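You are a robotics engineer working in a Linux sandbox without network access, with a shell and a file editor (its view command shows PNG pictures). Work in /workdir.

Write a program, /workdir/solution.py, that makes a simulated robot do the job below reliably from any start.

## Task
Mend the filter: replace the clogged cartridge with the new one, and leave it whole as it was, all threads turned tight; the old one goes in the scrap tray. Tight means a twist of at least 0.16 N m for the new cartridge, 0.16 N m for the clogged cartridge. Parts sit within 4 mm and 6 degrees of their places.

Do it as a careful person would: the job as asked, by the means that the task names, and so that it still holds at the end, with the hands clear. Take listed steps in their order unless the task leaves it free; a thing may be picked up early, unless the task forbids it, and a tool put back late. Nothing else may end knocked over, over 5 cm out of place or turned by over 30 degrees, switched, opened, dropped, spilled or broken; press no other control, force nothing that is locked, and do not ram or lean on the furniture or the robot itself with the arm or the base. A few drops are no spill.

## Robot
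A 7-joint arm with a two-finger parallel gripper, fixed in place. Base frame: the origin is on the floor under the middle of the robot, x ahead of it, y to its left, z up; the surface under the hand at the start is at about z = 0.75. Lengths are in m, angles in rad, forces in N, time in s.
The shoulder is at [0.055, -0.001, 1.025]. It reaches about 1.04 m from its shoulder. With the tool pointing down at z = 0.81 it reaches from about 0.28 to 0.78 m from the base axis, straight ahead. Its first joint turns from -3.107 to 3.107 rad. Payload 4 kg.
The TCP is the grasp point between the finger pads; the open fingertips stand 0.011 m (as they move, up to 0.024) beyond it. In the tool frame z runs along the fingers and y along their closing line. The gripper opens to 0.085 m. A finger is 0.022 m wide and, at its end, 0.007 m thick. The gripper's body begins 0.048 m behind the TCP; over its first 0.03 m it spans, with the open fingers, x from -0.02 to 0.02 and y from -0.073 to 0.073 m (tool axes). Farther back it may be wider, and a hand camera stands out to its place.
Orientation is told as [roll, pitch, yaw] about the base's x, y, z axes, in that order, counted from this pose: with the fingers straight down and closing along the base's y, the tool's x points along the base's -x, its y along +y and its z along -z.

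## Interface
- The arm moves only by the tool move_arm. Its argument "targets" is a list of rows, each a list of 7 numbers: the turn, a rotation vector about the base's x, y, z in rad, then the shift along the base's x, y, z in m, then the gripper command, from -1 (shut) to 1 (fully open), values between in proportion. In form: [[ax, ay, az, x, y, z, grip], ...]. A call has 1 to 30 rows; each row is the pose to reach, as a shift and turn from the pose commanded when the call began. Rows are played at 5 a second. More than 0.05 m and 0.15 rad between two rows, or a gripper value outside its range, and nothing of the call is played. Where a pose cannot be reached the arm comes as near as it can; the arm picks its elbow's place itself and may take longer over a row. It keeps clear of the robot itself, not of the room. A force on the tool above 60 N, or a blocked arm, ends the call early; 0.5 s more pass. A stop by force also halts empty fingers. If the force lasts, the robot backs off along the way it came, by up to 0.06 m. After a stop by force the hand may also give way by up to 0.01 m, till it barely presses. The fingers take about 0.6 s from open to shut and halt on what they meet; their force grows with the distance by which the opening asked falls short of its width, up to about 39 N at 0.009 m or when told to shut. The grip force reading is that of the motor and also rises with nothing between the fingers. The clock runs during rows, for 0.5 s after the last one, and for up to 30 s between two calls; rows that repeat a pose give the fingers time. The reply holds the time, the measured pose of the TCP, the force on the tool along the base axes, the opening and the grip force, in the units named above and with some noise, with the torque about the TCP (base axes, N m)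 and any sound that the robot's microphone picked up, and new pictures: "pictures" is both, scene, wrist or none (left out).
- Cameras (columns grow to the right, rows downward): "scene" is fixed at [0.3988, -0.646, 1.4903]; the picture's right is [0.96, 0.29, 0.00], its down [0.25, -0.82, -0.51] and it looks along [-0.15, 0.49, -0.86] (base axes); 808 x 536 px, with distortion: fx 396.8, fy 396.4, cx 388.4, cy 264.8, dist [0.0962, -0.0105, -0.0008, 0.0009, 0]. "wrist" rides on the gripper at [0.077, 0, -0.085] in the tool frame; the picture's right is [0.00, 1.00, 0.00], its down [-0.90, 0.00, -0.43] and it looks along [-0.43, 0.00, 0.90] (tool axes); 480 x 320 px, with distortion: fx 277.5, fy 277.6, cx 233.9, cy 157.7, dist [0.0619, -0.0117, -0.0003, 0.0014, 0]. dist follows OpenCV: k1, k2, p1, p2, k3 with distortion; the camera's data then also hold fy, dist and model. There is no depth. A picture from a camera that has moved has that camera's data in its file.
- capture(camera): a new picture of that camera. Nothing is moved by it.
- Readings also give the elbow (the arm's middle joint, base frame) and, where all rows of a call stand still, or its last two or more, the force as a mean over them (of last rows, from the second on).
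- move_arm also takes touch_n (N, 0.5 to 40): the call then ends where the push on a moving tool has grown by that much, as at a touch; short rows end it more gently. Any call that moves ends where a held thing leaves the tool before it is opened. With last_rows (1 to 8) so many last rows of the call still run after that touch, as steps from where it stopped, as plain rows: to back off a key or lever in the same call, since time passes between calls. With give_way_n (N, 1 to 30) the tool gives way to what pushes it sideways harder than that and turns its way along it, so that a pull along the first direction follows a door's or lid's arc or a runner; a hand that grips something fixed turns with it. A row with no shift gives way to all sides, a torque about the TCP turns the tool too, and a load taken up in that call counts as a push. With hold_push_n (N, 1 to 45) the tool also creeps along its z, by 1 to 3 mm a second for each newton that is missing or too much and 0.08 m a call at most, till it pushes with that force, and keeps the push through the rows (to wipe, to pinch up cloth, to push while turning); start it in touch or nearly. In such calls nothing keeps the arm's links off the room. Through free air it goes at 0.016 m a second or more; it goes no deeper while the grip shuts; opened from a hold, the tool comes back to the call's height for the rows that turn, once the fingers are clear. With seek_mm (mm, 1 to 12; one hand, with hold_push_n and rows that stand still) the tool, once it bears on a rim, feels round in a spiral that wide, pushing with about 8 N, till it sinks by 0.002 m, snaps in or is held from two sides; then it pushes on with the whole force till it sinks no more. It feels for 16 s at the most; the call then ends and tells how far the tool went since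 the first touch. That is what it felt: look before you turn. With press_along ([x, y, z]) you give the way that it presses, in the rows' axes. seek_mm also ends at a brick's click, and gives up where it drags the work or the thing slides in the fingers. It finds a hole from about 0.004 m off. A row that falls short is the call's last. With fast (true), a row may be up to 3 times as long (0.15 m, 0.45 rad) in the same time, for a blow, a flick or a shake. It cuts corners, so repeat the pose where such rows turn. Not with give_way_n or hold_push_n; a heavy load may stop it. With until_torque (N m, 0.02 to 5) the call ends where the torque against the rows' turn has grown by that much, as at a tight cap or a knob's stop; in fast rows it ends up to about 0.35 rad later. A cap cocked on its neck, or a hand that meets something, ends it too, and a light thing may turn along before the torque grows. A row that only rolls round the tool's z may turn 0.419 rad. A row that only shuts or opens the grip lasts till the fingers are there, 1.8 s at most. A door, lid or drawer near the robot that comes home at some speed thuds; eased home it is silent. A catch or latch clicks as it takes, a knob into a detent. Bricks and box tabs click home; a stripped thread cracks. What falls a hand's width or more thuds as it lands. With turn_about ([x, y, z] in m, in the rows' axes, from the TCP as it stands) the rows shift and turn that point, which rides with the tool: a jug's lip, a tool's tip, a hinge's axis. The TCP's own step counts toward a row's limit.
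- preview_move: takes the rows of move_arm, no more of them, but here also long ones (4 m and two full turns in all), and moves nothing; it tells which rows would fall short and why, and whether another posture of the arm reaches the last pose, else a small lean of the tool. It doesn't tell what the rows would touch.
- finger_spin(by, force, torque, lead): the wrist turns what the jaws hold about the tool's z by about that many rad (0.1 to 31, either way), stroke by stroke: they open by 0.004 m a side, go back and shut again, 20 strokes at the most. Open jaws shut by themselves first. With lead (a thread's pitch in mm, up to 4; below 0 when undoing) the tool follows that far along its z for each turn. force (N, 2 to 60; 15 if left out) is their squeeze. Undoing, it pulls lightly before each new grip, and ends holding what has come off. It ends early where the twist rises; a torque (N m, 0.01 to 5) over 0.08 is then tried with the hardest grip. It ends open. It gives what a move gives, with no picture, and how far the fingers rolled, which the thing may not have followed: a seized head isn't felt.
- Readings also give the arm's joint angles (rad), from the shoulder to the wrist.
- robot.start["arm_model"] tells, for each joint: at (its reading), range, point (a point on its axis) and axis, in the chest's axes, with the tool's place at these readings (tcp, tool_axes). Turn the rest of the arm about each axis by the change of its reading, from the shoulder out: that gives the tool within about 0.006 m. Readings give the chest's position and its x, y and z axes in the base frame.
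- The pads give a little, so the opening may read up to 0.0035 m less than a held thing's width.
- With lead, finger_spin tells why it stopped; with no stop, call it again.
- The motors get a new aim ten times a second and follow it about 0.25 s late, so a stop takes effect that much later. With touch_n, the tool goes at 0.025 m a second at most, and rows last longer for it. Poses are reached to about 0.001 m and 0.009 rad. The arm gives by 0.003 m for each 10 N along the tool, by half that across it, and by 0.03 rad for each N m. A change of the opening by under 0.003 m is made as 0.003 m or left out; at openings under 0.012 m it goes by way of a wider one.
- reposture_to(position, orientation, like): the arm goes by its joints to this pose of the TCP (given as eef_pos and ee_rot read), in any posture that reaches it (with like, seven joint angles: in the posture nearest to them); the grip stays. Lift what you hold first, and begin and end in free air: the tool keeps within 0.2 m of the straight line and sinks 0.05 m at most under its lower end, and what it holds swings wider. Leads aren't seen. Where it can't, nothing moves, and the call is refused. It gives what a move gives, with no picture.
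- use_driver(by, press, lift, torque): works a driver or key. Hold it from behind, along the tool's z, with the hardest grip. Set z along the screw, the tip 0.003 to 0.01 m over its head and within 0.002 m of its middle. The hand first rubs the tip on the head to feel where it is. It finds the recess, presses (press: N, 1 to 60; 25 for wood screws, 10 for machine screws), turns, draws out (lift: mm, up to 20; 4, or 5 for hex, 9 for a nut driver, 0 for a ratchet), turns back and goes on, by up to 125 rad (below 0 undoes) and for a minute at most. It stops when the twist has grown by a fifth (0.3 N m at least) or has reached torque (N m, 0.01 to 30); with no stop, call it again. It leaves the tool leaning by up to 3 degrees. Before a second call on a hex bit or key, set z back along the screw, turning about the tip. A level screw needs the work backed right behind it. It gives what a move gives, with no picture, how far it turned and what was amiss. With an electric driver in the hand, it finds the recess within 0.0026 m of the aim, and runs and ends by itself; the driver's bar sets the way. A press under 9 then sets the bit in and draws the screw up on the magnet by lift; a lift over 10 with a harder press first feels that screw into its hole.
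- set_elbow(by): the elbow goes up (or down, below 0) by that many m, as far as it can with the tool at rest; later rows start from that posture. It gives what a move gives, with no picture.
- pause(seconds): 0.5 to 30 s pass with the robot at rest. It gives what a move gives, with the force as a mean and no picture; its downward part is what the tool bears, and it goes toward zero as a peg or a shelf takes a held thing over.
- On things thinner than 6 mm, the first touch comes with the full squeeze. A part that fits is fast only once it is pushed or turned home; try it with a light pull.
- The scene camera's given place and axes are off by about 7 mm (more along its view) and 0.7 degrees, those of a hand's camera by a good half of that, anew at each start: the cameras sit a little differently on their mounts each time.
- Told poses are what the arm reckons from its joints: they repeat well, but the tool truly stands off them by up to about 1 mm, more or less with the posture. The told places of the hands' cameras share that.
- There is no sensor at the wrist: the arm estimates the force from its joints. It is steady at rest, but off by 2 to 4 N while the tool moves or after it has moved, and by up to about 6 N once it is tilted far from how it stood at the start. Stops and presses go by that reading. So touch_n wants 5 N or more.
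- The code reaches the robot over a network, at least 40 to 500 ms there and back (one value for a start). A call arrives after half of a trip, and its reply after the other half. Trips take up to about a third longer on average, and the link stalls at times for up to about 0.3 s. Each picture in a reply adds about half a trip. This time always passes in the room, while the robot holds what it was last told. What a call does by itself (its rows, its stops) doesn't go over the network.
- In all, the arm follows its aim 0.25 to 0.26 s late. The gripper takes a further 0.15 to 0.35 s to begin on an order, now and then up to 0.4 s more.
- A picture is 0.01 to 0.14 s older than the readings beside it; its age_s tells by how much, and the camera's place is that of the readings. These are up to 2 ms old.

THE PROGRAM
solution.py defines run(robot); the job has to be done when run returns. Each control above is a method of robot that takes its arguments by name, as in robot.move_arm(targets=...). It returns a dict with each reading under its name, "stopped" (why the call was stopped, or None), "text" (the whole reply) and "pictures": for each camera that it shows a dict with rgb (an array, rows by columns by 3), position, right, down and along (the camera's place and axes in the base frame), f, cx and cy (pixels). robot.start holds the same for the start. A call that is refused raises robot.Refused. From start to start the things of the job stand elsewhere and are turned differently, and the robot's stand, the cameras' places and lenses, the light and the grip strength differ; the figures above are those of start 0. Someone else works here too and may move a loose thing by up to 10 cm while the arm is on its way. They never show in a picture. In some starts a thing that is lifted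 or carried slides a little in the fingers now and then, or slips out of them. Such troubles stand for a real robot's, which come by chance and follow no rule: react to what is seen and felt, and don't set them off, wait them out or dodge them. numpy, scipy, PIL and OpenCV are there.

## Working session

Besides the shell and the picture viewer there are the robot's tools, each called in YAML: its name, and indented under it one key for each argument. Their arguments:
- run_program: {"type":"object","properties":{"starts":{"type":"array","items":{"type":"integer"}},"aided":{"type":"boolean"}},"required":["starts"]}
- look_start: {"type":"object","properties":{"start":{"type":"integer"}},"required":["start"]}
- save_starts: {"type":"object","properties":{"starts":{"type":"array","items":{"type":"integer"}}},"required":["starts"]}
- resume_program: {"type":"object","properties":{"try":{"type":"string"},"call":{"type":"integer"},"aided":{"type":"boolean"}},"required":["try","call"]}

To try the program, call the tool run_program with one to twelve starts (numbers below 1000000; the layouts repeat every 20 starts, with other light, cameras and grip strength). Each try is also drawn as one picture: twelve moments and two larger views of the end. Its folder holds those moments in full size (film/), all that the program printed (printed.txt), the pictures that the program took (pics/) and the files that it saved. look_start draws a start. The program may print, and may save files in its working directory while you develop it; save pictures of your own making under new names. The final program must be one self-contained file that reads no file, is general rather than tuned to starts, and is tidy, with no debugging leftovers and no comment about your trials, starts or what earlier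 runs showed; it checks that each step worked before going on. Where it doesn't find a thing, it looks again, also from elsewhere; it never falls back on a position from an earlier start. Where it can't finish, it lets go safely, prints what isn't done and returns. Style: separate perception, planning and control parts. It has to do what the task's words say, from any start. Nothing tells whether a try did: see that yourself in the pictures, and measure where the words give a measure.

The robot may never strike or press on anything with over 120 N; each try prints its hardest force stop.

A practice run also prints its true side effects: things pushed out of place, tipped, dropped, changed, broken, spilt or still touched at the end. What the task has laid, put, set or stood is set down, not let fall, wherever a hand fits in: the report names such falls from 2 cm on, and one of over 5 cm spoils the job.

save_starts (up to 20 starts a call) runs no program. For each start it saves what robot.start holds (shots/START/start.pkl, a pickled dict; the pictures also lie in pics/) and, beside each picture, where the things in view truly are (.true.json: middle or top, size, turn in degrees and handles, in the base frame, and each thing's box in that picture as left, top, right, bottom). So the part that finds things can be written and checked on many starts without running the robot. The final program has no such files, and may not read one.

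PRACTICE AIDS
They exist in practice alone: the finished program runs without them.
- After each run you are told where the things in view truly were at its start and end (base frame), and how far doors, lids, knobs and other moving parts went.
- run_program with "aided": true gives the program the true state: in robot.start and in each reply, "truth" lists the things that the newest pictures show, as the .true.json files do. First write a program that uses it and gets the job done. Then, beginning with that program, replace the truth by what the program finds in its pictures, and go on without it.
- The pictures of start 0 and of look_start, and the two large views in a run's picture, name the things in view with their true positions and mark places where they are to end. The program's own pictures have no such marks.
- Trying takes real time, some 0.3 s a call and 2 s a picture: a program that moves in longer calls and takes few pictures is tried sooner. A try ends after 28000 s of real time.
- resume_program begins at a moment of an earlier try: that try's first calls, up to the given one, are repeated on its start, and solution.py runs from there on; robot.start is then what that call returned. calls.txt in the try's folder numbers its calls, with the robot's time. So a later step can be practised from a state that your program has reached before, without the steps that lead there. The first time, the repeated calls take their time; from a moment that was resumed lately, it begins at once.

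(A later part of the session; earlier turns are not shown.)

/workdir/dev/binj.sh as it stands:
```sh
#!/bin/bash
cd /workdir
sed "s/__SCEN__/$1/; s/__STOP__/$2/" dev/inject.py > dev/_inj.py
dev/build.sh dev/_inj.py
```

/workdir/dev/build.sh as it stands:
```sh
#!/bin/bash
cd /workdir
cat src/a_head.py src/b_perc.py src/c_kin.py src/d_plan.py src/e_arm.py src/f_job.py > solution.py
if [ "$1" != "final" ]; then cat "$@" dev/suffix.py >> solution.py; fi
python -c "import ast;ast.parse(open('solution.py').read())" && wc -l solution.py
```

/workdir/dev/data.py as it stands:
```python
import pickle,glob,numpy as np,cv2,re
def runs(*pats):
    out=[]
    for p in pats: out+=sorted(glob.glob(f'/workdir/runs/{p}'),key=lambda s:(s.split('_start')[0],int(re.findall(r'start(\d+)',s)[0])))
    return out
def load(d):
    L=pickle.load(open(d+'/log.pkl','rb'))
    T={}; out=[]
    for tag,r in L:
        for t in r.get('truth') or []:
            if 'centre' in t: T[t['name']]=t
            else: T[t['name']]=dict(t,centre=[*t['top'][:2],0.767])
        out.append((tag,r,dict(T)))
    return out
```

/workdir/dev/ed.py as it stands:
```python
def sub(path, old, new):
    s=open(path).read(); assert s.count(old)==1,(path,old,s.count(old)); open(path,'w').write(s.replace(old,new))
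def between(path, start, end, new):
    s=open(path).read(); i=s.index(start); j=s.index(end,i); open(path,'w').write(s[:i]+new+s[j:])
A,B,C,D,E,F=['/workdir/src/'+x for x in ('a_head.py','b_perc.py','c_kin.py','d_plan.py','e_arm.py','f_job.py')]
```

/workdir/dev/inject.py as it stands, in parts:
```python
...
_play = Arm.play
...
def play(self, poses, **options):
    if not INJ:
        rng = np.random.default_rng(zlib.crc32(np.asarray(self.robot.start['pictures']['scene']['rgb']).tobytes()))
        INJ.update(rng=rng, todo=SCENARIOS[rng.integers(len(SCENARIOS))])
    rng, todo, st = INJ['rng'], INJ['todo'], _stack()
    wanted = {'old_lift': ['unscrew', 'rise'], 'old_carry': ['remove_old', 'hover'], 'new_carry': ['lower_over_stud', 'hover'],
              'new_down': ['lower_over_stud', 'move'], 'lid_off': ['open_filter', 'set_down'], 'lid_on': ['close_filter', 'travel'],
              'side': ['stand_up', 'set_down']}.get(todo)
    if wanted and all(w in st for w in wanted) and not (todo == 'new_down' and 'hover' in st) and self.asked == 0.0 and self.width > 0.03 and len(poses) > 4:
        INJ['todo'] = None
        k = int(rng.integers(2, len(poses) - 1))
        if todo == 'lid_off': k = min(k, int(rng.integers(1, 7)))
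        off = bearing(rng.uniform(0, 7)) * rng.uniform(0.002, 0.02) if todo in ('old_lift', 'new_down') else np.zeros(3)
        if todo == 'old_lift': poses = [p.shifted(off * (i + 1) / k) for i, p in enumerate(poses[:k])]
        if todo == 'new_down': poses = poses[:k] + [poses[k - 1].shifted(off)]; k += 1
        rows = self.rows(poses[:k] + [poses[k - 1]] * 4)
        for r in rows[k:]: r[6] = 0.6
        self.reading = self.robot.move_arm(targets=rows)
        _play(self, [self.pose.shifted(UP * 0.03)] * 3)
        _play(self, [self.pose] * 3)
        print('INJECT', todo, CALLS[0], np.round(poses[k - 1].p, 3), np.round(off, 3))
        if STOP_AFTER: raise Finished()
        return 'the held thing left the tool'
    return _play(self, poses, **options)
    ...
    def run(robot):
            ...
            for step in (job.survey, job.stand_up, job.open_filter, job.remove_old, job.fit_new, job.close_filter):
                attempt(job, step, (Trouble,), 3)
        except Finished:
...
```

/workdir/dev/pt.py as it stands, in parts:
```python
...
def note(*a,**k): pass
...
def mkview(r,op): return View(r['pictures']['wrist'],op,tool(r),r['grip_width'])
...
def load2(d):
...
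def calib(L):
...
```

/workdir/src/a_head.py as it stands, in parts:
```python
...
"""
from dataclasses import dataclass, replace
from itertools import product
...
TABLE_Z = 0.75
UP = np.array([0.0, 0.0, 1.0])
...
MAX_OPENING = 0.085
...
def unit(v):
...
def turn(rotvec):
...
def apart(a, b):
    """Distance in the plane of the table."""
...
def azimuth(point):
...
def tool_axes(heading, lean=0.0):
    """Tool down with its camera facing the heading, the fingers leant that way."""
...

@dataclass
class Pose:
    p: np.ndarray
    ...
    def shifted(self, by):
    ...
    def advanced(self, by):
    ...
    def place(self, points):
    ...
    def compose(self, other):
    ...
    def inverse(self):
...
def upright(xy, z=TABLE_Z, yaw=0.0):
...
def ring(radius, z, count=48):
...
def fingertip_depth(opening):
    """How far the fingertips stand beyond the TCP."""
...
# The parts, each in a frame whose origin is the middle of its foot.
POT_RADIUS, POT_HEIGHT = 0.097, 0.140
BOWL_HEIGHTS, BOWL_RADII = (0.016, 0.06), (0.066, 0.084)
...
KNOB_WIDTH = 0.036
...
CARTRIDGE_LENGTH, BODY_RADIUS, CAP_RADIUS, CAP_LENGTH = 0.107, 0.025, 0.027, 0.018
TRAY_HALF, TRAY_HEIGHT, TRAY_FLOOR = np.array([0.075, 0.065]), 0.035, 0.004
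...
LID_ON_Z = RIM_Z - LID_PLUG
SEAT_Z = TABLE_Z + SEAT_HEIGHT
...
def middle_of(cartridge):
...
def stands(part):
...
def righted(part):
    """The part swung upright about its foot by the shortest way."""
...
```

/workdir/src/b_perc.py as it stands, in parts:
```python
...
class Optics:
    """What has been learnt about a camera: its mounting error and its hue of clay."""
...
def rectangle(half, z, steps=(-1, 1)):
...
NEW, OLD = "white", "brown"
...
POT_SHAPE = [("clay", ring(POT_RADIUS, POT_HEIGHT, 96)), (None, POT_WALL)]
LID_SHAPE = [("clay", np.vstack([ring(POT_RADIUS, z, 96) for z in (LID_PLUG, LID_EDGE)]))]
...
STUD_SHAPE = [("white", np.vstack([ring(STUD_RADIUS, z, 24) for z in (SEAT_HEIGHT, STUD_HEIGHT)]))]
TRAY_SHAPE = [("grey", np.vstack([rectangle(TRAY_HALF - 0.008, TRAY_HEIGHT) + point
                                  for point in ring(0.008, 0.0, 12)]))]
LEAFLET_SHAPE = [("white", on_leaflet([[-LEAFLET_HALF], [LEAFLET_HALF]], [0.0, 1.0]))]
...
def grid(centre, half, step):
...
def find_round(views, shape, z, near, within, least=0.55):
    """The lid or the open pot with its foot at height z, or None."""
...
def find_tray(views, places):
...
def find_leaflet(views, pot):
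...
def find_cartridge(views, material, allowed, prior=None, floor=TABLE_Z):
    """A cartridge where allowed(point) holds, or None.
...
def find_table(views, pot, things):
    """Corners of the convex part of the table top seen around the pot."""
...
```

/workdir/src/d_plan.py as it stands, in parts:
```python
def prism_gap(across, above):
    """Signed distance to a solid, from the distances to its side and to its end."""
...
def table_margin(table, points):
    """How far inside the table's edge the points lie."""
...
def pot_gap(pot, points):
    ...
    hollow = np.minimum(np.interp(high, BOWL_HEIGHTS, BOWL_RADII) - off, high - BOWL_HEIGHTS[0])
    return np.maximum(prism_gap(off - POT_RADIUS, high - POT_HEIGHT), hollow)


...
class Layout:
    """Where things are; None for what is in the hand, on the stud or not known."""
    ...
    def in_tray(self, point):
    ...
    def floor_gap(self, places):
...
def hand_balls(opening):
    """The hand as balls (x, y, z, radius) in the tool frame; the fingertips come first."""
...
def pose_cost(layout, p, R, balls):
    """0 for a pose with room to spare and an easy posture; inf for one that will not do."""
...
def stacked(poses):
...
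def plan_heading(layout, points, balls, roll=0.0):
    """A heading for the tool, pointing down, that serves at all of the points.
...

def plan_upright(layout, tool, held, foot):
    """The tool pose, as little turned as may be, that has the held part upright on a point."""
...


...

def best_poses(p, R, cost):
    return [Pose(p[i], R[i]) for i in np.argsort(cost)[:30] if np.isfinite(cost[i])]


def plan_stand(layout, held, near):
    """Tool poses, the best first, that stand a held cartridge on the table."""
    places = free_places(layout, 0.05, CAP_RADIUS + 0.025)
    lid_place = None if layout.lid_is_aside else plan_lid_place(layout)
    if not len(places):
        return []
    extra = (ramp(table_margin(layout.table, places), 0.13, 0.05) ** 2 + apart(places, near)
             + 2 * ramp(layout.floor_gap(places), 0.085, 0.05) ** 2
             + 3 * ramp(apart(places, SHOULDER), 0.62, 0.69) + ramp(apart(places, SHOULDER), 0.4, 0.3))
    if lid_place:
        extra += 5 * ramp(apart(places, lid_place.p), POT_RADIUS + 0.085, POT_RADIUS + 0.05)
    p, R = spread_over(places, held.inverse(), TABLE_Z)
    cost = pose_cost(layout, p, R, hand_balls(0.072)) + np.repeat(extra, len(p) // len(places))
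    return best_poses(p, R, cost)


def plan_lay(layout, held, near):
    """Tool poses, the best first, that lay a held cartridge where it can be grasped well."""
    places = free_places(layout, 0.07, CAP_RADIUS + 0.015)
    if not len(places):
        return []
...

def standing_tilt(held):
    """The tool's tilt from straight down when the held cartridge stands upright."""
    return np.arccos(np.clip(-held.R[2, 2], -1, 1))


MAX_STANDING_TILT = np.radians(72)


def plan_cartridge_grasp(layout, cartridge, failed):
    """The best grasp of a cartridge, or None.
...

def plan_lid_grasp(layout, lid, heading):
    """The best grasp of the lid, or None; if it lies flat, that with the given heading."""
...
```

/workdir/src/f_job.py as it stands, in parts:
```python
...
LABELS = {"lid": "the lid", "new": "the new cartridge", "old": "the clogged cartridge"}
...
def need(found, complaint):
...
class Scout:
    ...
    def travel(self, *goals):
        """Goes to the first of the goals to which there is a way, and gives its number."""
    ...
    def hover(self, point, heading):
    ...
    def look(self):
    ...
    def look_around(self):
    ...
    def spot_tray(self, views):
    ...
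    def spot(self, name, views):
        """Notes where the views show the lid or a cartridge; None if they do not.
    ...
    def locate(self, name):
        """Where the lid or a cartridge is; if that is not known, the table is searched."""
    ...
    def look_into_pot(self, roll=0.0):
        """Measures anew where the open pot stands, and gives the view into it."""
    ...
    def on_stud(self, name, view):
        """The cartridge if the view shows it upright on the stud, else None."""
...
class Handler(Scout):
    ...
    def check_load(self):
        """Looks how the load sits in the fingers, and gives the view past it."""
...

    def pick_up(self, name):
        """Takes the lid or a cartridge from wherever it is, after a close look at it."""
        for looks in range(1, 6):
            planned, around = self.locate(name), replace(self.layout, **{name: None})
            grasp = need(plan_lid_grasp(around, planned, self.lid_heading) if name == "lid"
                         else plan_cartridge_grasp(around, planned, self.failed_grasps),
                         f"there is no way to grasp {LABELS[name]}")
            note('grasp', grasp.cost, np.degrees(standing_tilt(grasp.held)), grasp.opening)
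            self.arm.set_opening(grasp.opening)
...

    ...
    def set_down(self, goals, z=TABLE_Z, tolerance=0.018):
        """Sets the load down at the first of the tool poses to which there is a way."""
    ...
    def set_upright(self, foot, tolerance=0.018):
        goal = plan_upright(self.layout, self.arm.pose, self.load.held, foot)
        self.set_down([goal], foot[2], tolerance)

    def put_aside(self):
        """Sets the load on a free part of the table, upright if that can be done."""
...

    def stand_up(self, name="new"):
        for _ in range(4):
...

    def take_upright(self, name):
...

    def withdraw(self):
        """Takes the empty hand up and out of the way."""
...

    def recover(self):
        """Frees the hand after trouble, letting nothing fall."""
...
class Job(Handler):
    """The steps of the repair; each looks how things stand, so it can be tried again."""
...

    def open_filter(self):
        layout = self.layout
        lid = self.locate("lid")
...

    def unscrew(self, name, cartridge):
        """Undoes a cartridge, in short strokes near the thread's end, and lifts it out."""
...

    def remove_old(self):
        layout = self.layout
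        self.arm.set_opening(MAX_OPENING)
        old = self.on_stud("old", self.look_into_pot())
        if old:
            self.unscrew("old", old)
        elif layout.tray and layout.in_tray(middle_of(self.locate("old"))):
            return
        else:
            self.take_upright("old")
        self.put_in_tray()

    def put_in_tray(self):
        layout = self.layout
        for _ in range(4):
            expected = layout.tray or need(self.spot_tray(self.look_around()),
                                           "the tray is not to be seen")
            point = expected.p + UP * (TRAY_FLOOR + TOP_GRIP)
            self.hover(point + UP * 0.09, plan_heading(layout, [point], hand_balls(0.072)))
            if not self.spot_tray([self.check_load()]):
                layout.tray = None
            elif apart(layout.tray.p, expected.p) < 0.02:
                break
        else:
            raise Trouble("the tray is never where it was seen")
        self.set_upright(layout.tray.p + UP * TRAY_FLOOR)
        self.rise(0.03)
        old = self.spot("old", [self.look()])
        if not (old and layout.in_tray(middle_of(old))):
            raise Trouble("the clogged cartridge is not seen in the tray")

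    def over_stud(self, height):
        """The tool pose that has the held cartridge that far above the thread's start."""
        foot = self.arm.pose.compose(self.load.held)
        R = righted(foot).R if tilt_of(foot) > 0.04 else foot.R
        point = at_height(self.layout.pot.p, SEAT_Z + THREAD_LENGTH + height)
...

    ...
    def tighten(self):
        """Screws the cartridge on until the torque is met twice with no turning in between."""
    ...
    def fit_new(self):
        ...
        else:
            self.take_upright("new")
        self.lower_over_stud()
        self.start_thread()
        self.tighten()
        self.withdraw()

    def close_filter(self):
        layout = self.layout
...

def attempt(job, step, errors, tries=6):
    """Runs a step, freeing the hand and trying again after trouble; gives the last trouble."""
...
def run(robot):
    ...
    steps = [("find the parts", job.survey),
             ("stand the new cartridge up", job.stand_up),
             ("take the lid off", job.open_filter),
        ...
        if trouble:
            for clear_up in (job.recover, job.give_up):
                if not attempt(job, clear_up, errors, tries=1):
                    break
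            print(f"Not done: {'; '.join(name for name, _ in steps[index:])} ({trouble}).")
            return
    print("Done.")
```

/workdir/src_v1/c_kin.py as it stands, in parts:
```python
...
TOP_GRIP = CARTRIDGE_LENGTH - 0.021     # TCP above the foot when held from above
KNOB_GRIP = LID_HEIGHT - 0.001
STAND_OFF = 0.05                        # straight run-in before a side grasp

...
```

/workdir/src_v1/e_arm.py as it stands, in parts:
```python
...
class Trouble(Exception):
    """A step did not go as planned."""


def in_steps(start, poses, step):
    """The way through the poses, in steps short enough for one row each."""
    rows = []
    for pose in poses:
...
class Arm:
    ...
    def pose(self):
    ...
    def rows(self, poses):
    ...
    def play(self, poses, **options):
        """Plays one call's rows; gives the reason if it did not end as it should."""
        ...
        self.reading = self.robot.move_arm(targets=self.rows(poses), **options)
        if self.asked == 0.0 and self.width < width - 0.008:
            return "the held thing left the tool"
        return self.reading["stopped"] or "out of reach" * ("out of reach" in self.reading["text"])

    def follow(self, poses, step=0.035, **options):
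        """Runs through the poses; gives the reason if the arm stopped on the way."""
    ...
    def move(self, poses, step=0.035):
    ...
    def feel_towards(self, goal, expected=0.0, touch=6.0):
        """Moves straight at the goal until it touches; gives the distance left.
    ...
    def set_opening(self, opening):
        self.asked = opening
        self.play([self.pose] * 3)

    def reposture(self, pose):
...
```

```bash
cd /workdir && cat > /tmp/e.py <<'EOF'
exec(open('/workdir/dev/ed.py').read())
sub(B,'''TRAY_SHAPE = [("grey", np.vstack([rectangle(TRAY_HALF - 0.008, TRAY_HEIGHT) + point
                                  for point in ring(0.008, 0.0, 12)]))]''','''TRAY_SHAPE = [("grey", np.vstack([rectangle(TRAY_HALF - 0.013, TRAY_HEIGHT) + point
                                  for point in ring(0.011, 0.0, 16)]))]''')
sub(D,'''    return np.maximum(prism_gap(off - POT_RADIUS, high - POT_HEIGHT), hollow)''',
'''    wall = np.interp(high, (0.0, 0.05), (POT_FOOT_RADIUS, POT_RADIUS))
    return np.maximum(prism_gap(off - wall, high - POT_HEIGHT), hollow)''')
sub(A,'POT_RADIUS, POT_HEIGHT = 0.097, 0.140','POT_RADIUS, POT_FOOT_RADIUS, POT_HEIGHT = 0.097, 0.080, 0.140')
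sub(D,'''def plan_lid_grasp(''','''ROLLING_OPENING, ROLLING_DISTANCE = 0.016, 0.02


def plan_roll(layout, cartridge):
    """How to roll a lying cartridge into the open under the fingertips, or None.

    Gives the tool's pose at the first touch and the cartridge's shift.
    """
    if abs(cartridge.R[2, 2]) > 0.12:
        return None
    axis = cartridge.place(np.outer(np.linspace(0.01, CARTRIDGE_LENGTH - 0.01, 7), UP))
    balls, strokes = hand_balls(ROLLING_OPENING), []
    for side, lean, flip in product((-1, 1), np.radians([0, 8, 16, 24]), (0.0, np.pi)):
        way = side * unit(np.cross(UP, cartridge.R[:, 2]))
        shift = ROLLING_DISTANCE * way
        R = tool_axes(np.arctan2(way[1], way[0]), -lean) @ turn(UP * flip)
        tool = Pose(middle_of(cartridge) + 0.45 * shift, R).advanced(
            -BODY_RADIUS - fingertip_depth(ROLLING_OPENING))
        gain = layout.floor_gap(axis + shift).min() - layout.floor_gap(axis).min()
        cost = pose_cost(layout, *stacked([tool, tool.shifted(2 * shift), tool.advanced(-0.05)]),
                         balls).max() + 3 * lean - 100 * gain
        if np.isfinite(cost) and gain > 0.003 and table_margin(layout.table, axis + shift).min() > 0.02:
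            strokes.append((cost, tool, shift))
    return min(strokes, key=lambda stroke: stroke[0])[1:] if strokes else None


def plan_lid_grasp(''')
sub(F,'''    def pick_up(self, name):
        """Takes the lid or a cartridge from wherever it is, after a close look at it."""
        for looks in range(1, 6):
            planned, around = self.locate(name), replace(self.layout, **{name: None})
            grasp = need(plan_lid_grasp(around, planned, self.lid_heading) if name == "lid"
                         else plan_cartridge_grasp(around, planned, self.failed_grasps),
                         f"there is no way to grasp {LABELS[name]}")
''','''    def roll_clear(self, name, tool, shift):
        """Rolls a lying cartridge a little way under the fingertips."""
        arm, cartridge = self.arm, getattr(self.layout, name)
        arm.set_opening(ROLLING_OPENING)
        self.travel(tool.advanced(-0.05))
        setattr(self.layout, name, None)
        left = arm.feel_towards(tool.advanced(0.01), 0.01)
        note('roll', left)
        if not 0.002 < left < 0.018:
            raise Trouble(f"{LABELS[name]} is not felt where it was seen")
        arm.follow([arm.pose.shifted(2 * shift)], 0.003, hold_push_n=8)
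        arm.move([arm.pose.advanced(-0.05)], 0.005)
        setattr(self.layout, name, cartridge.shifted(shift))

    def choose_grasp(self, name):
        """Gives a part's pose and its best grasp; a cartridge that is hemmed in is rolled clear."""
        for rolls_left in (3, 2, 1, 0):
            part, around = self.locate(name), replace(self.layout, **{name: None})
            grasp = (plan_lid_grasp(around, part, self.lid_heading) if name == "lid"
                     else plan_cartridge_grasp(around, part, self.failed_grasps))
            hemmed_in = name != "lid" and (grasp is None or grasp.cost > 12)
            stroke = hemmed_in and rolls_left and plan_roll(around, part)
            if not stroke:
                return part, need(grasp, f"there is no way to grasp {LABELS[name]}")
            self.roll_clear(name, *stroke)
            self.spot(name, [self.look()])

    def pick_up(self, name):
        """Takes the lid or a cartridge from wherever it is, after a close look at it."""
        for looks in range(1, 6):
            planned, grasp = self.choose_grasp(name)
''')
EOF
python /tmp/e.py
cat > dev/mkresume.py <<'EOF'
# mkresume.py RUNDIR CALL FIRSTSTEP : dev suffix that restores the survey's state from a log
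import sys,base64
exec(open('/workdir/dev/pt.py').read())
L=load2(sys.argv[1]); call=int(sys.argv[2]); op=calib(L)
S=[(r,T) for tag,r,T in L if tag.endswith('survey') and r['pictures']]
V=[mkview(r,op) for r,_ in S[:4]]; T=L[call][2]
pot=upright(T['clay filter pot']['centre']); lid0=upright(pot.p,LID_ON_Z)
leaf=find_leaflet(V,pot)
things=[np.vstack([lid0.place(LID_SHAPE[0][1]), pot.place(ring(0.08, 0.0))])]+([leaf.place(LEAFLET_SHAPE[0][1])] if leaf else [])
t=T['clay filter lid']; lid=upright(t['centre'],t['foot_top_z'][0]) if t['tilt']<3 else None
t=T['new cartridge']; new=upright(t['centre']) if t['tilt']<3 and apart(t['centre'],pot.p)>0.1 else None
tray=find_tray(V,grid(T['scrap tray']['centre'],0.05,0.012))
P=lambda p: p and (p.p,p.R)
st=dict(mount=op.mount,hue=op.clay_hue,table=find_table(V,pot,things),poses=dict(pot=P(pot),lid=P(lid),tray=P(tray),leaflet=P(leaf),new=P(new)))
open('/workdir/dev/_res.py','w').write('''

import pickle, base64
def run(robot):
    st = pickle.loads(base64.b64decode(%r))
    robot.start = dict(robot.start, pictures={'scene': None})
    job, errors = Job(robot), (Trouble, robot.Refused)
    job.arm.set_opening(MAX_OPENING)
    job.optics = Optics(st['mount'], st['hue'])
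    job.layout = Layout(st['table'], **{k: v and Pose(*v) for k, v in st['poses'].items()})
    job.lid_heading = azimuth(job.layout.pot.p) + np.pi
    job.recover()
    for step in %r:
        t = attempt(job, getattr(job, step), errors)
        if t: print('Not done', step, t); return
    print('Done.')
''' % (base64.b64encode(pickle.dumps(st)).decode(), sys.argv[3].split(',')))
EOF
python dev/mkresume.py runs/026_start208 110 remove_old && dev/build.sh dev/_res.py; sed -n 105,112p runs/026_start208/calls.txt | cut -c1-150
```

```text
1899 solution.py
105 346.7 s move_arm
106 348.6 s move_arm
107 349.9 s move_arm
108 353.8 s move_arm
109 355.7 s move_arm
110 357.5 s move_arm
111 359.0 s move_arm
112 360.2 s move_arm
```

resume_program:
  try: "026_start208"
  call: 110
  aided: true

```text
start 208: the program ran to its end; ended at 548 s after 90 calls; force stops 0; side effects: none; picture: runs/027_start208/film.png
truly, at the start (base frame, m): clay filter pot middle [0.285, -0.373, 0.82], turned 176.0 degrees; clay filter lid middle [0.285, -0.373, 0.908], turned 176.0 degrees; new cartridge middle [0.176, -0.59, 0.776], turned 20.0 degrees; scrap tray top [0.026, -0.477, 0.754], turned -127.0 degrees
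truly, at the end (base frame, m): clay filter pot middle [0.285, -0.373, 0.82], turned 176.0 degrees; cartridge washer middle [0.285, -0.374, 0.768], turned 176.0 degrees; clay filter lid middle [0.195, -0.583, 0.776], turned 176.0 degrees; new cartridge middle [0.466, -0.373, 0.803], turned 39.0 degrees; clogged cartridge middle [0.029, -0.477, 0.807], turned -174.0 degrees; scrap tray top [0.026, -0.477, 0.754], turned -127.0 degrees; scrap tray middle [0.026, -0.477, 0.767], turned -127.0 degrees
TROUBLE 31 the arm did not get where it was sent (the held thing left the tool)
Done.
```

```bash
cd /workdir && cat runs/027_start208/notes.txt; python dev/lg.py runs/027_start208 14 34 clogged | cut -c1-200; python dev/scan.py 027
```

```text
7 round 0.98 pot_err[1.0,-0.3]
7 cartridge 0 3 old_err[103.0,34.1,48.5] tilt 0/92
15 tray 0.958
15 cartridge 0.962 14 old_err[0.3,-0.2,0.4] tilt 92/92
18 roll 0.00752
22 cartridge 1.39 3 old_err[0.2,-0.4,0.0] tilt 92/92
22 grasp 17.2 67 0.064
25 cartridge 1.41 3 old_err[0.2,-0.3,0.4] tilt 92/92
27 take 0.000491
30 held 0.919 0.894 0.856 0.826 [1.5,0.2,-0.9] old_err[0.5,-0.9,-0.3] tilt 92/92
31 TROUBLE the arm did not get where it was sent (the held thing left the tool)
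38 round 0.985 pot_err[1.1,-1.2]
38 cartridge 0 3 old_err[108.9,21.7,48.5] tilt 0/92
46 tray 0.974
46 cartridge 1.16 14 old_err[1.1,-0.2,0.4] tilt 92/92
49 roll 0.00761
52 cartridge 1.32 3 old_err[1.0,-0.7,1.0] tilt 92/92
52 grasp 7.17 67 0.064
56 cartridge 1.45 3 old_err[0.2,0.8,1.0] tilt 92/92
58 take 0.000322
61 held 0.926 0.915 0.9 0.907 [2.1,-3.5,-0.7] old_err[0.6,-2.7,0.1] tilt 92/91
62 elbow [-1.206, 0.827, 0.932, 2.407, -1.625, 1.262, -1.166] [-1.609, 0.648, 0.33, 2.393, -1.646, 0.824, -1.129] None
66 held 0.953 0.933 0.931 0.896 [1.0,-1.3,-1.5] old_err[-0.6,-1.7,-3.7] tilt 0/1
68 down -0.00338
70 grasp 0 0 0.085
74 cartridge 1.2 12 old_err[0.7,-0.9,-1.4] tilt 1/0
76 take 0.000641
79 elbow [-1.211, 0.808, -0.953, 1.731, 0.773, 1.026, 1.129] [-0.728, 0.588, -0.129, 1.752, 0.115, 0.81, 1.7] None
82 held 0.924 1.05 1.01 0.964 [1.2,-2.2,-12.7] old_err[1.2,-1.7,-1.1] tilt 0/1
82 tray 0.986 tray_err[3.1,-1.3]
84 held 1.08 1.06 1.01 0.964 [-0.3,-0.1,-0.8] old_err[0.6,-1.4,-1.3] tilt 0/1
86 down -0.0013
90 cartridge 1.91 3 old_err[0.7,-0.3,-3.5] tilt 0/0
14 look_around/travel/move 11 time=377.5 p=[0.1096,-0.5307,1.2163] r=[0.0,0.595,1.674] f=[0.4,0.3,0.2] t=[0.04,-0.05,-0.07] gwidth=0.085 gf=0.1
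         clogged cartridge [0.178, -0.401, 0.776] -164.0 92 [0.736, 0.816]
15 locate/look_around/look capture 
         clogged cartridge [0.178, -0.401, 0.776] -164.0 92 [0.736, 0.816]
16 choose_grasp/roll_clear/set_opening 3 time=384.9 p=[0.1097,-0.5306,1.2164] r=[0.0,0.595,1.674] f=[0.4,0.4,0.3] t=[0.04,-0.05,-0.07] gwidth=0.0156 gf=0.2
         clogged cartridge [0.178, -0.401, 0.776] -164.0 92 [0.736, 0.816]
17 roll_clear/travel/move 15 time=388.4 p=[0.1436,-0.4128,0.8713] r=[0.002,-0.281,0.326] f=[-1.5,-1.9,0.6] t=[0.27,-0.19,-0.01] gwidth=0.0156 gf=0.1
         clogged cartridge [0.178, -0.401, 0.776] -164.0 92 [0.736, 0.816]
18 choose_grasp/roll_clear/feel_towards 17 stopped=stopped in row 15: the f on the tool changed by as much as was ask time=392.1 p=[0.1579,-0.4089,0.821] r=[0.002,-0.281,0.326] f=[-2.0,-0.5,2.6] t=[0.
         clogged cartridge [0.177, -0.401, 0.776] -164.0 92 [0.735, 0.816]
19 pick_up/choose_grasp/roll_clear 16 time=395.9 p=[0.1215,-0.4213,0.811] r=[-0.003,-0.279,0.326] f=[-3.7,-0.4,6.5] t=[0.1,-0.1,-0.08] gwidth=0.0156 gf=0.0
         clogged cartridge [0.157, -0.408, 0.776] -163.0 92 [0.746, 0.805]
20 choose_grasp/roll_clear/move 12 time=398.8 p=[0.1103,-0.4252,0.8566] r=[0.001,-0.281,0.326] f=[-0.4,0.9,1.6] t=[-0.05,-0.01,-0.22] gwidth=0.0156 gf=0.0
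         clogged cartridge [0.16, -0.407, 0.776] -163.0 92 [0.745, 0.807]
21 choose_grasp/roll_clear/move 3 time=400.0 p=[0.1089,-0.4251,0.8588] r=[-0.007,-0.279,0.33] f=[-1.0,0.6,0.7] t=[0.0,-0.17,-0.23] gwidth=0.0156 gf=0.1
         clogged cartridge [0.16, -0.407, 0.776] -163.0 92 [0.745, 0.807]
22 pick_up/choose_grasp/look capture 
         clogged cartridge [0.16, -0.407, 0.776] -163.0 92 [0.745, 0.807]
23 stand_up/pick_up/set_opening 3 time=402.7 p=[0.109,-0.4251,0.8588] r=[-0.007,-0.279,0.33] f=[-1.0,0.9,0.8] t=[-0.04,-0.16,-0.25] gwidth=0.0644 gf=0.0
         clogged cartridge [0.16, -0.407, 0.776] -163.0 92 [0.745, 0.807]
24 pick_up/travel/move 19 time=407.1 p=[0.1058,-0.3685,0.8503] r=[-0.532,0.389,1.674] f=[-1.0,-2.3,1.2] t=[0.11,0.04,-0.03] gwidth=0.0644 gf=0.1
         clogged cartridge [0.16, -0.407, 0.776] -163.0 92 [0.745, 0.807]
25 stand_up/pick_up/look capture 
         clogged cartridge [0.16, -0.407, 0.776] -163.0 92 [0.745, 0.807]
26 pick_up/take/move 5 time=409.0 p=[0.1246,-0.3768,0.8225] r=[-0.53,0.389,1.667] f=[-0.8,0.5,0.4] t=[-0.06,-0.06,-0.27] gwidth=0.0644 gf=0.0
         clogged cartridge [0.16, -0.407, 0.776] -163.0 92 [0.745, 0.807]
27 pick_up/take/feel_towards 13 time=412.1 p=[0.1464,-0.3889,0.7904] r=[-0.53,0.389,1.667] f=[-1.2,-0.7,-1.9] t=[-0.1,-0.35,-0.09] gwidth=0.0644 gf=0.0
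         clogged cartridge [0.16, -0.407, 0.776] -163.0 92 [0.745, 0.807]
28 pick_up/take/set_opening 3 time=414.2 p=[0.1463,-0.389,0.7903] r=[-0.529,0.386,1.667] f=[-0.4,-1.9,-1.1] t=[0.05,-0.18,-0.02] gwidth=0.0491 gf=30.0
         clogged cartridge [0.161, -0.407, 0.776] -163.0 92 [0.744, 0.807]
29 lift/rise/move 4 time=415.6 p=[0.1461,-0.3893,0.8058] r=[-0.529,0.388,1.667] f=[-0.6,-0.9,-3.5] t=[-0.02,-0.29,0.01] gwidth=0.0491 gf=29.4
         clogged cartridge [0.161, -0.407, 0.791] -163.0 92 [0.76, 0.822]
30 put_aside/check_load/look capture 
         clogged cartridge [0.161, -0.407, 0.791] -163.0 92 [0.76, 0.822]
31 set_down/travel/move 30 stopped=stopped in row 5: the held thing left the tool; the commanded pose is  time=417.2 p=[0.1463,-0.389,0.8664] r=[-0.53,0.38,1.665] f=[0.1,-2.2,-1.5] t=[0.13,-0.1,0.1] g
         clogged cartridge [0.172, -0.389, 0.776] -168.0 92 [0.736, 0.815]
32 recover/withdraw/set_opening 3 time=419.1 p=[0.146,-0.3895,0.8665] r=[-0.53,0.382,1.665] f=[-1.9,-2.4,-2.1] t=[0.1,-0.13,0.01] gwidth=0.0663 gf=0.1
         clogged cartridge [0.172, -0.389, 0.776] -168.0 92 [0.736, 0.815]
33 attempt/recover/withdraw 6 time=420.9 p=[0.1193,-0.3751,0.9063] r=[-0.53,0.382,1.665] f=[0.8,-1.2,-0.9] t=[0.09,0.04,-0.11] gwidth=0.0663 gf=0.1
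         clogged cartridge [0.172, -0.389, 0.776] -168.0 92 [0.736, 0.815]
027_start208
   31 SLIP clogged from [ 0.161 -0.407  0.791] at tcp [ 0.146 -0.389  0.866] -> [ 0.172 -0.389  0.776] tilt 92
```

View /workdir/runs/027_start208/film.png

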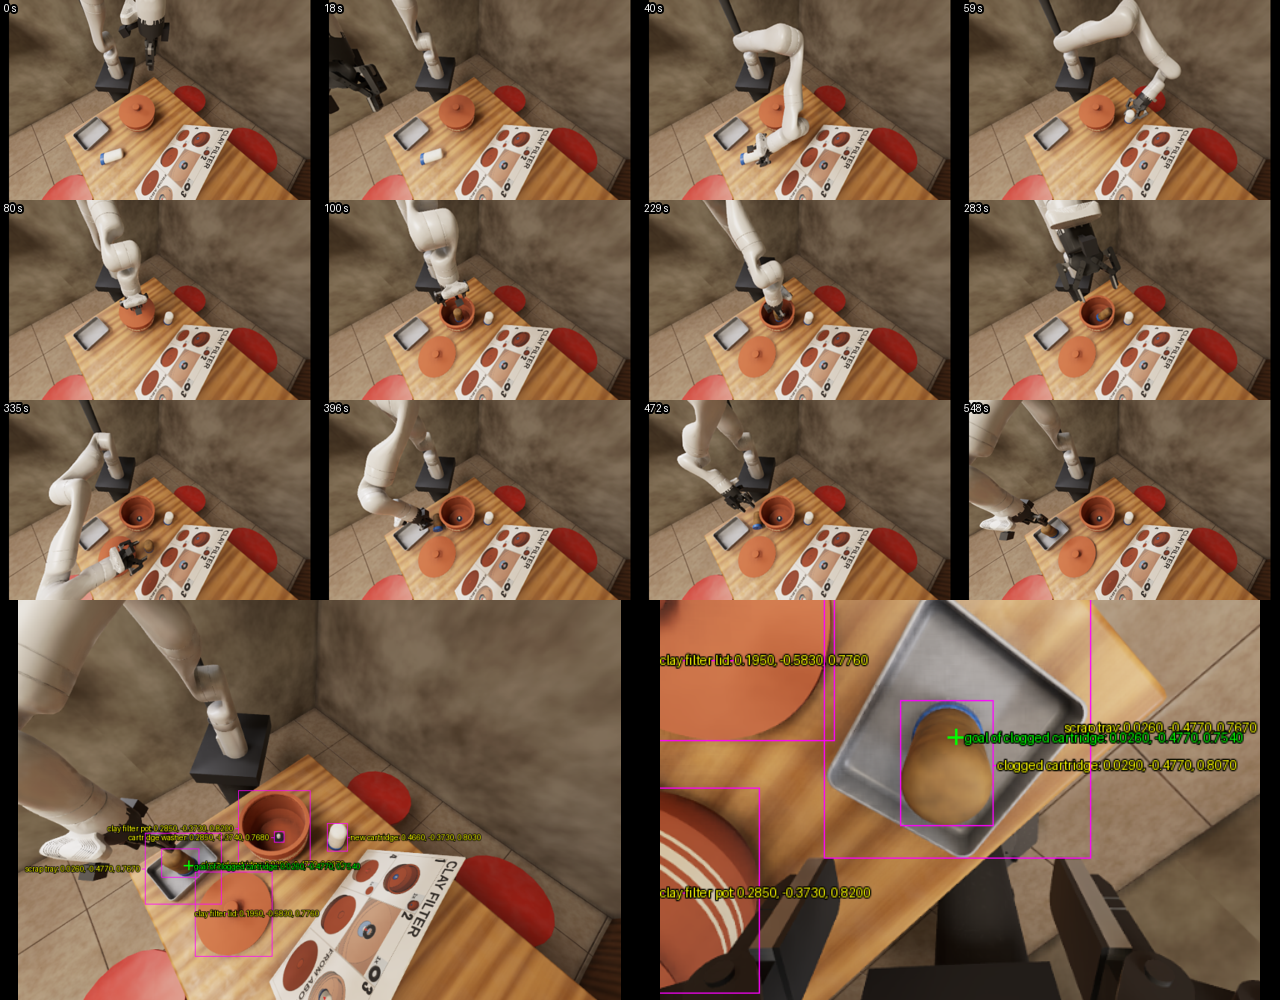

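```bash
cd /workdir && for r in $(ls runs | cut -c1-3 | sort -u); do if ls runs/${r}_*/log2.pkl >/dev/null 2>&1 && ! grep -qs INJECT runs/${r}_*/printed.txt; then python dev/scan.py $r 2>/dev/null; fi; done | cut -c1-170; for r in $(ls runs | cut -c1-3 | sort -u); do echo -n "$r:$(ls -d runs/${r}_* | wc -l) "; done
```

```text
011_start8
   64 MOVED new cartridge [ 0.467 -0.374  0.803] -> [ 0.541 -0.364  0.803] tilt 0 (look_from/travel/move) tcp [ 0.29 -0.37  0.95] -> [ 0.47 -0.38  0.92]
022_start61
   85 SLIP new car from [ 0.281 -0.392  0.818] at tcp [ 0.281 -0.392  0.954] -> [ 0.282 -0.384  0.803] tilt 0
022_start62
   80 MOVED new cartridge [ 0.456 -0.314  0.803] -> [ 0.401 -0.374  0.804] tilt 1 (pick_up/travel/move) tcp [ 0.6 -0.2  1. ] -> [ 0.46 -0.31  0.91]
   92 SLIP new car from [ 0.401 -0.375  0.818] at tcp [ 0.402 -0.374  0.994] -> [ 0.426 -0.29   0.776] tilt 92
   93 MOVED new cartridge [ 0.426 -0.29   0.776] -> [ 0.439 -0.292  0.776] tilt 92 (attempt/recover/set_opening) tcp [ 0.4  -0.37  0.99] -> [ 0.4  -0.37  0.99]
022_start64
   18 MOVED new cartridge [ 0.183 -0.764  0.776] -> [ 0.116 -0.793  0.777] tilt 93 (pick_up/travel/move) tcp [ 0.23 -0.53  1.01] -> [ 0.15 -0.72  0.85]
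   87 SLIP clogged from [ 0.246 -0.522  0.842] at tcp [ 0.245 -0.523  0.987] -> [ 0.247 -0.523  0.83 ] tilt 0
   108 SLIP clogged from [ 0.246 -0.521  0.842] at tcp [ 0.246 -0.521  0.936] -> [ 0.246 -0.521  0.83 ] tilt 0
022_start65
   94 MOVED new cartridge [ 0.543 -0.405  0.803] -> [ 0.548 -0.484  0.804] tilt 0 (pick_up/travel/move) tcp [ 0.38 -0.49  1.  ] -> [ 0.54 -0.4   0.91]
   95 MOVED new cartridge [ 0.548 -0.484  0.804] -> [ 0.549 -0.491  0.803] tilt 0 (take_upright/pick_up/look) tcp [ 0.54 -0.4   0.91] -> [ 0.54 -0.4   0.91]
022_start66
   25 SLIP new car from [ 0.207 -0.663  0.79 ] at tcp [ 0.205 -0.639  0.824] -> [ 0.216 -0.643  0.775] tilt 92
022_start68
   18 MOVED new cartridge [ 0.176 -0.59   0.776] -> [ 0.289 -0.555  0.776] tilt 92 (pick_up/travel/move) tcp [ 0.27 -0.38  1.01] -> [ 0.23 -0.57  0.84]
023_start64
   82 MOVED new cartridge [ 0.229 -0.342  0.803] -> [ 0.287 -0.315  0.803] tilt 0 (pick_up/take/move) tcp [ 0.23 -0.34  0.91] -> [ 0.23 -0.34  0.88]
023_start74
   83 SLIP clogged from [0.545 0.413 0.842] at tcp [0.545 0.413 0.949] -> [0.545 0.413 0.83 ] tilt 0
023_start75
   86 SLIP new car from [ 0.449 -0.447  0.818] at tcp [ 0.452 -0.448  0.971] -> [ 0.45  -0.438  0.803] tilt 0
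026_start203
   92 SLIP new car from [ 0.332 -0.323  0.818] at tcp [ 0.332 -0.322  0.939] -> [ 0.331 -0.323  0.803] tilt 0
026_start204
   86 MOVED new cartridge [ 0.229 -0.342  0.803] -> [ 0.303 -0.291  0.808] tilt 41 (pick_up/travel/move) tcp [ 0.25 -0.52  1.01] -> [ 0.23 -0.34  0.91]
   87 MOVED new cartridge [ 0.303 -0.291  0.808] -> [ 0.262 -0.277  0.776] tilt 92 (take_upright/pick_up/look) tcp [ 0.23 -0.34  0.91] -> [ 0.23 -0.34  0.91]
026_start206
   127 MOVED clay filter li [ 0.37  -0.167  0.776] -> [ 0.328 -0.217  0.776] tilt 0 (pick_up/take/move) tcp [ 0.37 -0.17  0.89] -> [ 0.37 -0.17  0.84]
026_start208
   68 SLIP clogged from [ 0.285 -0.373  0.842] at tcp [ 0.286 -0.374  0.965] -> [ 0.323 -0.364  0.821] tilt 42
   108 SLIP clogged from [ 0.361 -0.537  0.818] at tcp [ 0.193 -0.509  0.921] -> [ 0.179 -0.438  0.806] tilt 46
   109 MOVED clogged cartri [ 0.179 -0.438  0.806] -> [ 0.178 -0.401  0.776] tilt 92 (recover/withdraw/set_opening) tcp [ 0.19 -0.51  0.92] -> [ 0.19 -0.51  0.92]
027_start208
   31 SLIP clogged from [ 0.161 -0.407  0.791] at tcp [ 0.146 -0.389  0.866] -> [ 0.172 -0.389  0.776] tilt 92
002:1 003:1 004:1 005:1 006:4 007:12 008:12 009:1 010:1 011:1 012:1 013:1 014:1 015:1 016:1 017:2 018:2 019:1 020:1 021:2 022:12 023:12 024:8 025:10 026:10 027:1 
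```

```bash
cd /workdir && cat > /tmp/e.py <<'EOF'
exec(open('/workdir/dev/ed.py').read())
between(D,'def plan_upright(','@dataclass\nclass Grasp','''def best_poses(p, R, cost):
    return [Pose(p[i], R[i]) for i in np.argsort(cost)[:30] if np.isfinite(cost[i])]


def standing_tilt(held):
    """The tool's tilt from straight down when the held part stands upright."""
    return np.arccos(np.clip(-held.R[2, 2], -1, 1))


def plan_upright(layout, tool, held, foot):
    """Tool poses, the best first, that have the held part upright on a point.

    A part that is held from above keeps its heading unless there is no room for that.
    """
    R = righted(tool.compose(held)).R
    yaws = np.radians(np.arange(-180, 180, 15))
    p, R = stacked([Pose(foot, turn(UP * yaw) @ R).compose(held.inverse()) for yaw in yaws])
    cost = pose_cost(layout, p, R, hand_balls(0.072)) + 0.2 * np.abs(yaws)
    if standing_tilt(held) < TOP_GRIP_TILT:
        cost = np.minimum(cost, 100.0) + 2 * np.abs(yaws)
    return best_poses(p, R, cost)


''')
sub(D,'''def best_poses(p, R, cost):
    return [Pose(p[i], R[i]) for i in np.argsort(cost)[:30] if np.isfinite(cost[i])]


def plan_stand''','def plan_stand')
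sub(D,'''def standing_tilt(held):
    """The tool's tilt from straight down when the held cartridge stands upright."""
    return np.arccos(np.clip(-held.R[2, 2], -1, 1))


MAX_STANDING_TILT = np.radians(72)


''','')
sub(C,'''STAND_OFF = 0.05 ''','''TOP_GRIP_TILT = 0.15                    # up to this tilt a part counts as held from above
MAX_STANDING_TILT = np.radians(72)      # up to this the hand can stand a cartridge up
STAND_OFF = 0.05 ''')
sub(F,'''        goal = plan_upright(self.layout, self.arm.pose, self.load.held, foot)
        self.set_down([goal], foot[2], tolerance)''','''        goals = plan_upright(self.layout, self.arm.pose, self.load.held, foot)
        self.set_down(goals, foot[2], tolerance)''')
between(F,'    def stand_up(','    def withdraw(','''    def take_to_stand(self, name, tilt):
        """Takes a cartridge, anew if need be, so that the tool tilts no more when it stands."""
        for _ in range(5):
            self.pick_up(name)
            if standing_tilt(self.load.held) < tilt:
                return
            self.put_aside()
        raise Trouble(f"{LABELS[name]} could not be got upright")

''')
sub(F,'''    def open_filter(self):
''','''    def stand_new_up(self):
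        if not stands(self.locate("new")):
            self.take_to_stand("new", MAX_STANDING_TILT + 0.05)
            self.put_aside()

    def open_filter(self):
''')
sub(F,'job.stand_up)','job.stand_new_up)')
sub(F,'''self.take_upright("new")''','''self.take_to_stand("new", TOP_GRIP_TILT)''')
between(F,'    def remove_old(','    def over_stud(','''    def remove_old(self):
        layout = self.layout
        self.arm.set_opening(MAX_OPENING)
        need(layout.tray or self.spot_tray(self.look_around()), "the tray is not to be seen")
        old = self.on_stud("old", self.look_into_pot())
        if old:
            self.unscrew("old", old)
        elif layout.in_tray(middle_of(self.locate("old"))):
            return
        else:
            self.take_to_stand("old", MAX_STANDING_TILT + 0.05)
        self.put_in_tray()

    def hover_over_tray(self, roll=0.0):
        point = self.layout.tray.p + UP * (TRAY_FLOOR + TOP_GRIP)
        self.hover(point + UP * 0.09, plan_heading(self.layout, [point], hand_balls(0.072), roll))

    def put_in_tray(self):
        layout = self.layout
        for roll in (0.0, 1.4, -1.4, 0.0):
            expected = layout.tray
            self.hover_over_tray(roll)
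            if self.spot_tray([self.check_load()]) and apart(layout.tray.p, expected.p) < 0.02:
                break
        else:
            self.put_aside()
            layout.tray = None
            raise Trouble("the tray is not where it was seen")
        self.set_upright(layout.tray.p + UP * TRAY_FLOOR)
        self.hover_over_tray()
        old = self.spot("old", [self.look()])
        if not (old and layout.in_tray(middle_of(old))):
            raise Trouble("the clogged cartridge is not seen in the tray")

''')
sub(E,'''    """A step did not go as planned."""
''','''    """A step did not go as planned."""


class Slip(Trouble):
    """What the fingers held has left them."""
''')
sub(E,'''        if self.asked == 0.0 and self.width < width - 0.008:
            return "the held thing left the tool"
''','''        if self.asked == 0.0 and self.width < min(width, KNOB_WIDTH) - 0.008:
            raise Slip("a part keeps slipping out of the fingers")
''')
sub(E,'''        self.asked = opening
        self.play([self.pose] * 3)
''','''        self.asked = opening
        self.reading = self.robot.move_arm(targets=self.rows([self.pose] * 3))
''')
between(F,'def attempt(','def run(','''def attempt(job, step, errors):
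    """Runs a step, freeing the hand and trying again after trouble.

    Gives None when the step is done, else the trouble that has come too often.
    """
    troubles = []
    while True:
        try:
            if troubles:
                job.recover()
            step()
            return None
        except errors as trouble:
            note('TROUBLE', trouble); print('TROUBLE', CALLS[0], trouble)
            troubles.append(str(trouble))
            patience = 10 if isinstance(trouble, Slip) else 4
            if troubles.count(str(trouble)) == patience or len(troubles) == 16:
                return trouble


''')
sub(F,'''            for clear_up in (job.recover, job.give_up):
                if not attempt(job, clear_up, errors, tries=1):
                    break
''','''            for clear_up in (job.recover, job.give_up):
                with suppress(*errors):
                    clear_up()
                    break
''')
sub(A,'from dataclasses import','from contextlib import suppress\nfrom dataclasses import')
EOF
python /tmp/e.py; grep -n "left the" src/*.py; python - <<'EOF'
import pickle,glob
for d in ['026_start203','026_start208','027_start208','022_start61','022_start62','022_start64','022_start66','023_start74','023_start75']:
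    L=pickle.load(open('/workdir/runs/'+d+'/log2.pkl','rb'))
    for i,(tag,name,kw,r) in enumerate(L):
        if 'left the tool' in (r.get('stopped') or ''): print(d,i,L[i-1][3].get('grip_width'),r['grip_width'],r['stopped'][:200])
EOF
```

```text
src/e_arm.py:12:    """What the fingers held has left them."""
src/f_job.py:195:            raise Trouble(f"{LABELS[self.load.name]} has left the fingers")
026_start203 92 0.0487 0.0383 stopped in row 6: the held thing left the tool; the commanded pose is now the measured one
026_start208 68 0.0488 0.0378 stopped in row 7: the held thing left the tool; the commanded pose is now the measured one
026_start208 108 0.0491 0.0378 stopped in row 17: the held thing left the tool; the commanded pose is now the measured one
027_start208 31 None 0.0386 stopped in row 5: the held thing left the tool; the commanded pose is now the measured one
022_start61 85 0.0491 0.0007 stopped in row 5: the held thing left the tool; the commanded pose is now the measured one
022_start62 92 0.0493 0.0081 stopped in row 5: the held thing left the tool; the commanded pose is now the measured one
022_start64 87 0.0491 0.0189 stopped in row 9: the held thing left the tool; the commanded pose is now the measured one
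022_start64 108 0.0491 0.0139 stopped in row 5: the held thing left the tool; the commanded pose is now the measured one
023_start74 83 0.0487 0.0 stopped in row 6: the held thing left the tool; the commanded pose is now the measured one
023_start75 86 0.0492 0.0 stopped in row 5: the held thing left the tool; the commanded pose is now the measured one
```

```bash
cd /workdir && cat > /tmp/e.py <<'EOF'
exec(open('/workdir/dev/ed.py').read())
sub(E,'''        if self.asked == 0.0 and self.width < min(width, KNOB_WIDTH) - 0.008:
            raise Slip("a part keeps slipping out of the fingers")
        return self.reading["stopped"] or "out of reach" * ("out of reach" in self.reading["text"])
''','''        stop = self.reading["stopped"] or "out of reach" * ("out of reach" in self.reading["text"])
        if self.asked == 0.0 and (self.width < width - 0.008 or "left the tool" in stop):
            self.asked = self.width
            raise Slip("a part has slipped out of the fingers")
        return stop
''')
sub(F,'raise Trouble(f"{LABELS[self.load.name]} has left the fingers")','raise Slip(f"{LABELS[self.load.name]} has left the fingers")')
s=open('/workdir/dev/inject.py').read()
s=s.replace("'old_carry': ['remove_old', 'hover']","'old_carry': ['put_in_tray', 'hover']").replace("'lid_on': ['close_filter', 'travel']","'lid_on': ['close_filter', 'set_down', 'travel']").replace("'side': ['stand_up', 'set_down']","'side': ['stand_new_up', 'set_down']").replace('job.stand_up','job.stand_new_up')
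s=s.replace("""        _play(self, [self.pose.shifted(UP * 0.03)] * 3)
        _play(self, [self.pose] * 3)
""","""        self.asked = 0.068
        _play(self, [self.pose] * 3)
""").replace("return 'the held thing left the tool'","raise Slip('injected')").replace(", (Trouble,), 3)",", (Trouble,))")
s=s.replace("    if wanted and all(","    if todo == 'lid_on' and 'open_filter' in st: wanted = None\n    if wanted and all(")
open('/workdir/dev/inject.py','w').write(s)
EOF
python /tmp/e.py; cat > dev/t12.py <<'EOF'
exec(open('/workdir/dev/pt.py').read())
import glob
def note(tag,*a,**k):
    if tag in('cartridge',): print(np.round(a,2),end=' ')
for d in sorted(glob.glob('runs/026_*')+glob.glob('runs/023_*')+glob.glob('runs/022_*')):
    L=load2(d); op=calib(L)
    S=[(r,T) for tag,r,T in L if r['pictures'] and 'close_filter' in tag and 'into_pot' in tag]
    if not S: print(d,'-'); continue
    r,T=S[0]; v=mkview(r,op); pot=find_round([v],POT_SHAPE,TABLE_Z,np.array(T['clay filter pot']['centre']),0.13)
    f=find_cartridge([v],NEW,lambda p:apart(p,pot.p)<0.006,upright(pot.p,SEAT_Z),SEAT_Z)
    print(d,f and stands(f),f and (f.p-pot.p)*1e3)
EOF
python dev/t12.py; dev/binj.sh "['old_lift','old_carry','new_carry','new_down','lid_off','lid_on','side']" False
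```

```text
runs/022_start60 -
runs/022_start61 -
runs/022_start62 -
runs/022_start63 -
runs/022_start64 -
runs/022_start65 -
runs/022_start66 -
runs/022_start67 -
runs/022_start68 -
runs/022_start69 -
runs/022_start70 -
runs/022_start71 -
runs/023_start64 -
runs/023_start66 -
runs/023_start72 -
runs/023_start73 -
runs/023_start74 -
runs/023_start75 -
runs/023_start76 -
runs/023_start77 -
runs/023_start78 -
runs/023_start79 -
runs/023_start80 -
runs/023_start81 -
[1.4 1. ] runs/026_start200 True [-0.3 -0.8 21. ]
[1.4 1. ] runs/026_start201 True [-0.4 -0.5 21. ]
[1.4 1. ] runs/026_start202 True [ 0.6 -0.8 21. ]
[1.4 1. ] runs/026_start203 True [ 0.1 -0.7 21. ]
[1.4 1. ] runs/026_start204 True [-0.3 -0.6 21. ]
[1.4 1. ] runs/026_start205 True [-0.7 -0.5 21. ]
[1.4 1. ] runs/026_start206 True [-0.8 -0.5 21. ]
[1.2 3. ] runs/026_start207 True [-0.7  0.1 21. ]
runs/026_start208 -
[1.2 3. ] runs/026_start209 True [-0.6 -0.8 21. ]
1953 solution.py
```

```bash
cd /workdir && cat > /tmp/e.py <<'EOF'
exec(open('/workdir/dev/ed.py').read())
sub(F,'''        self.tighten()
        self.withdraw()
''','''        self.tighten()
        self.withdraw()
        need(self.on_stud("new", self.look_into_pot()), "the new cartridge is not seen on the stud")
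''')
EOF
python /tmp/e.py; dev/binj.sh "['old_lift','old_carry','new_carry','new_down','lid_off','lid_on','side']" False
```

```text
1954 solution.py
```

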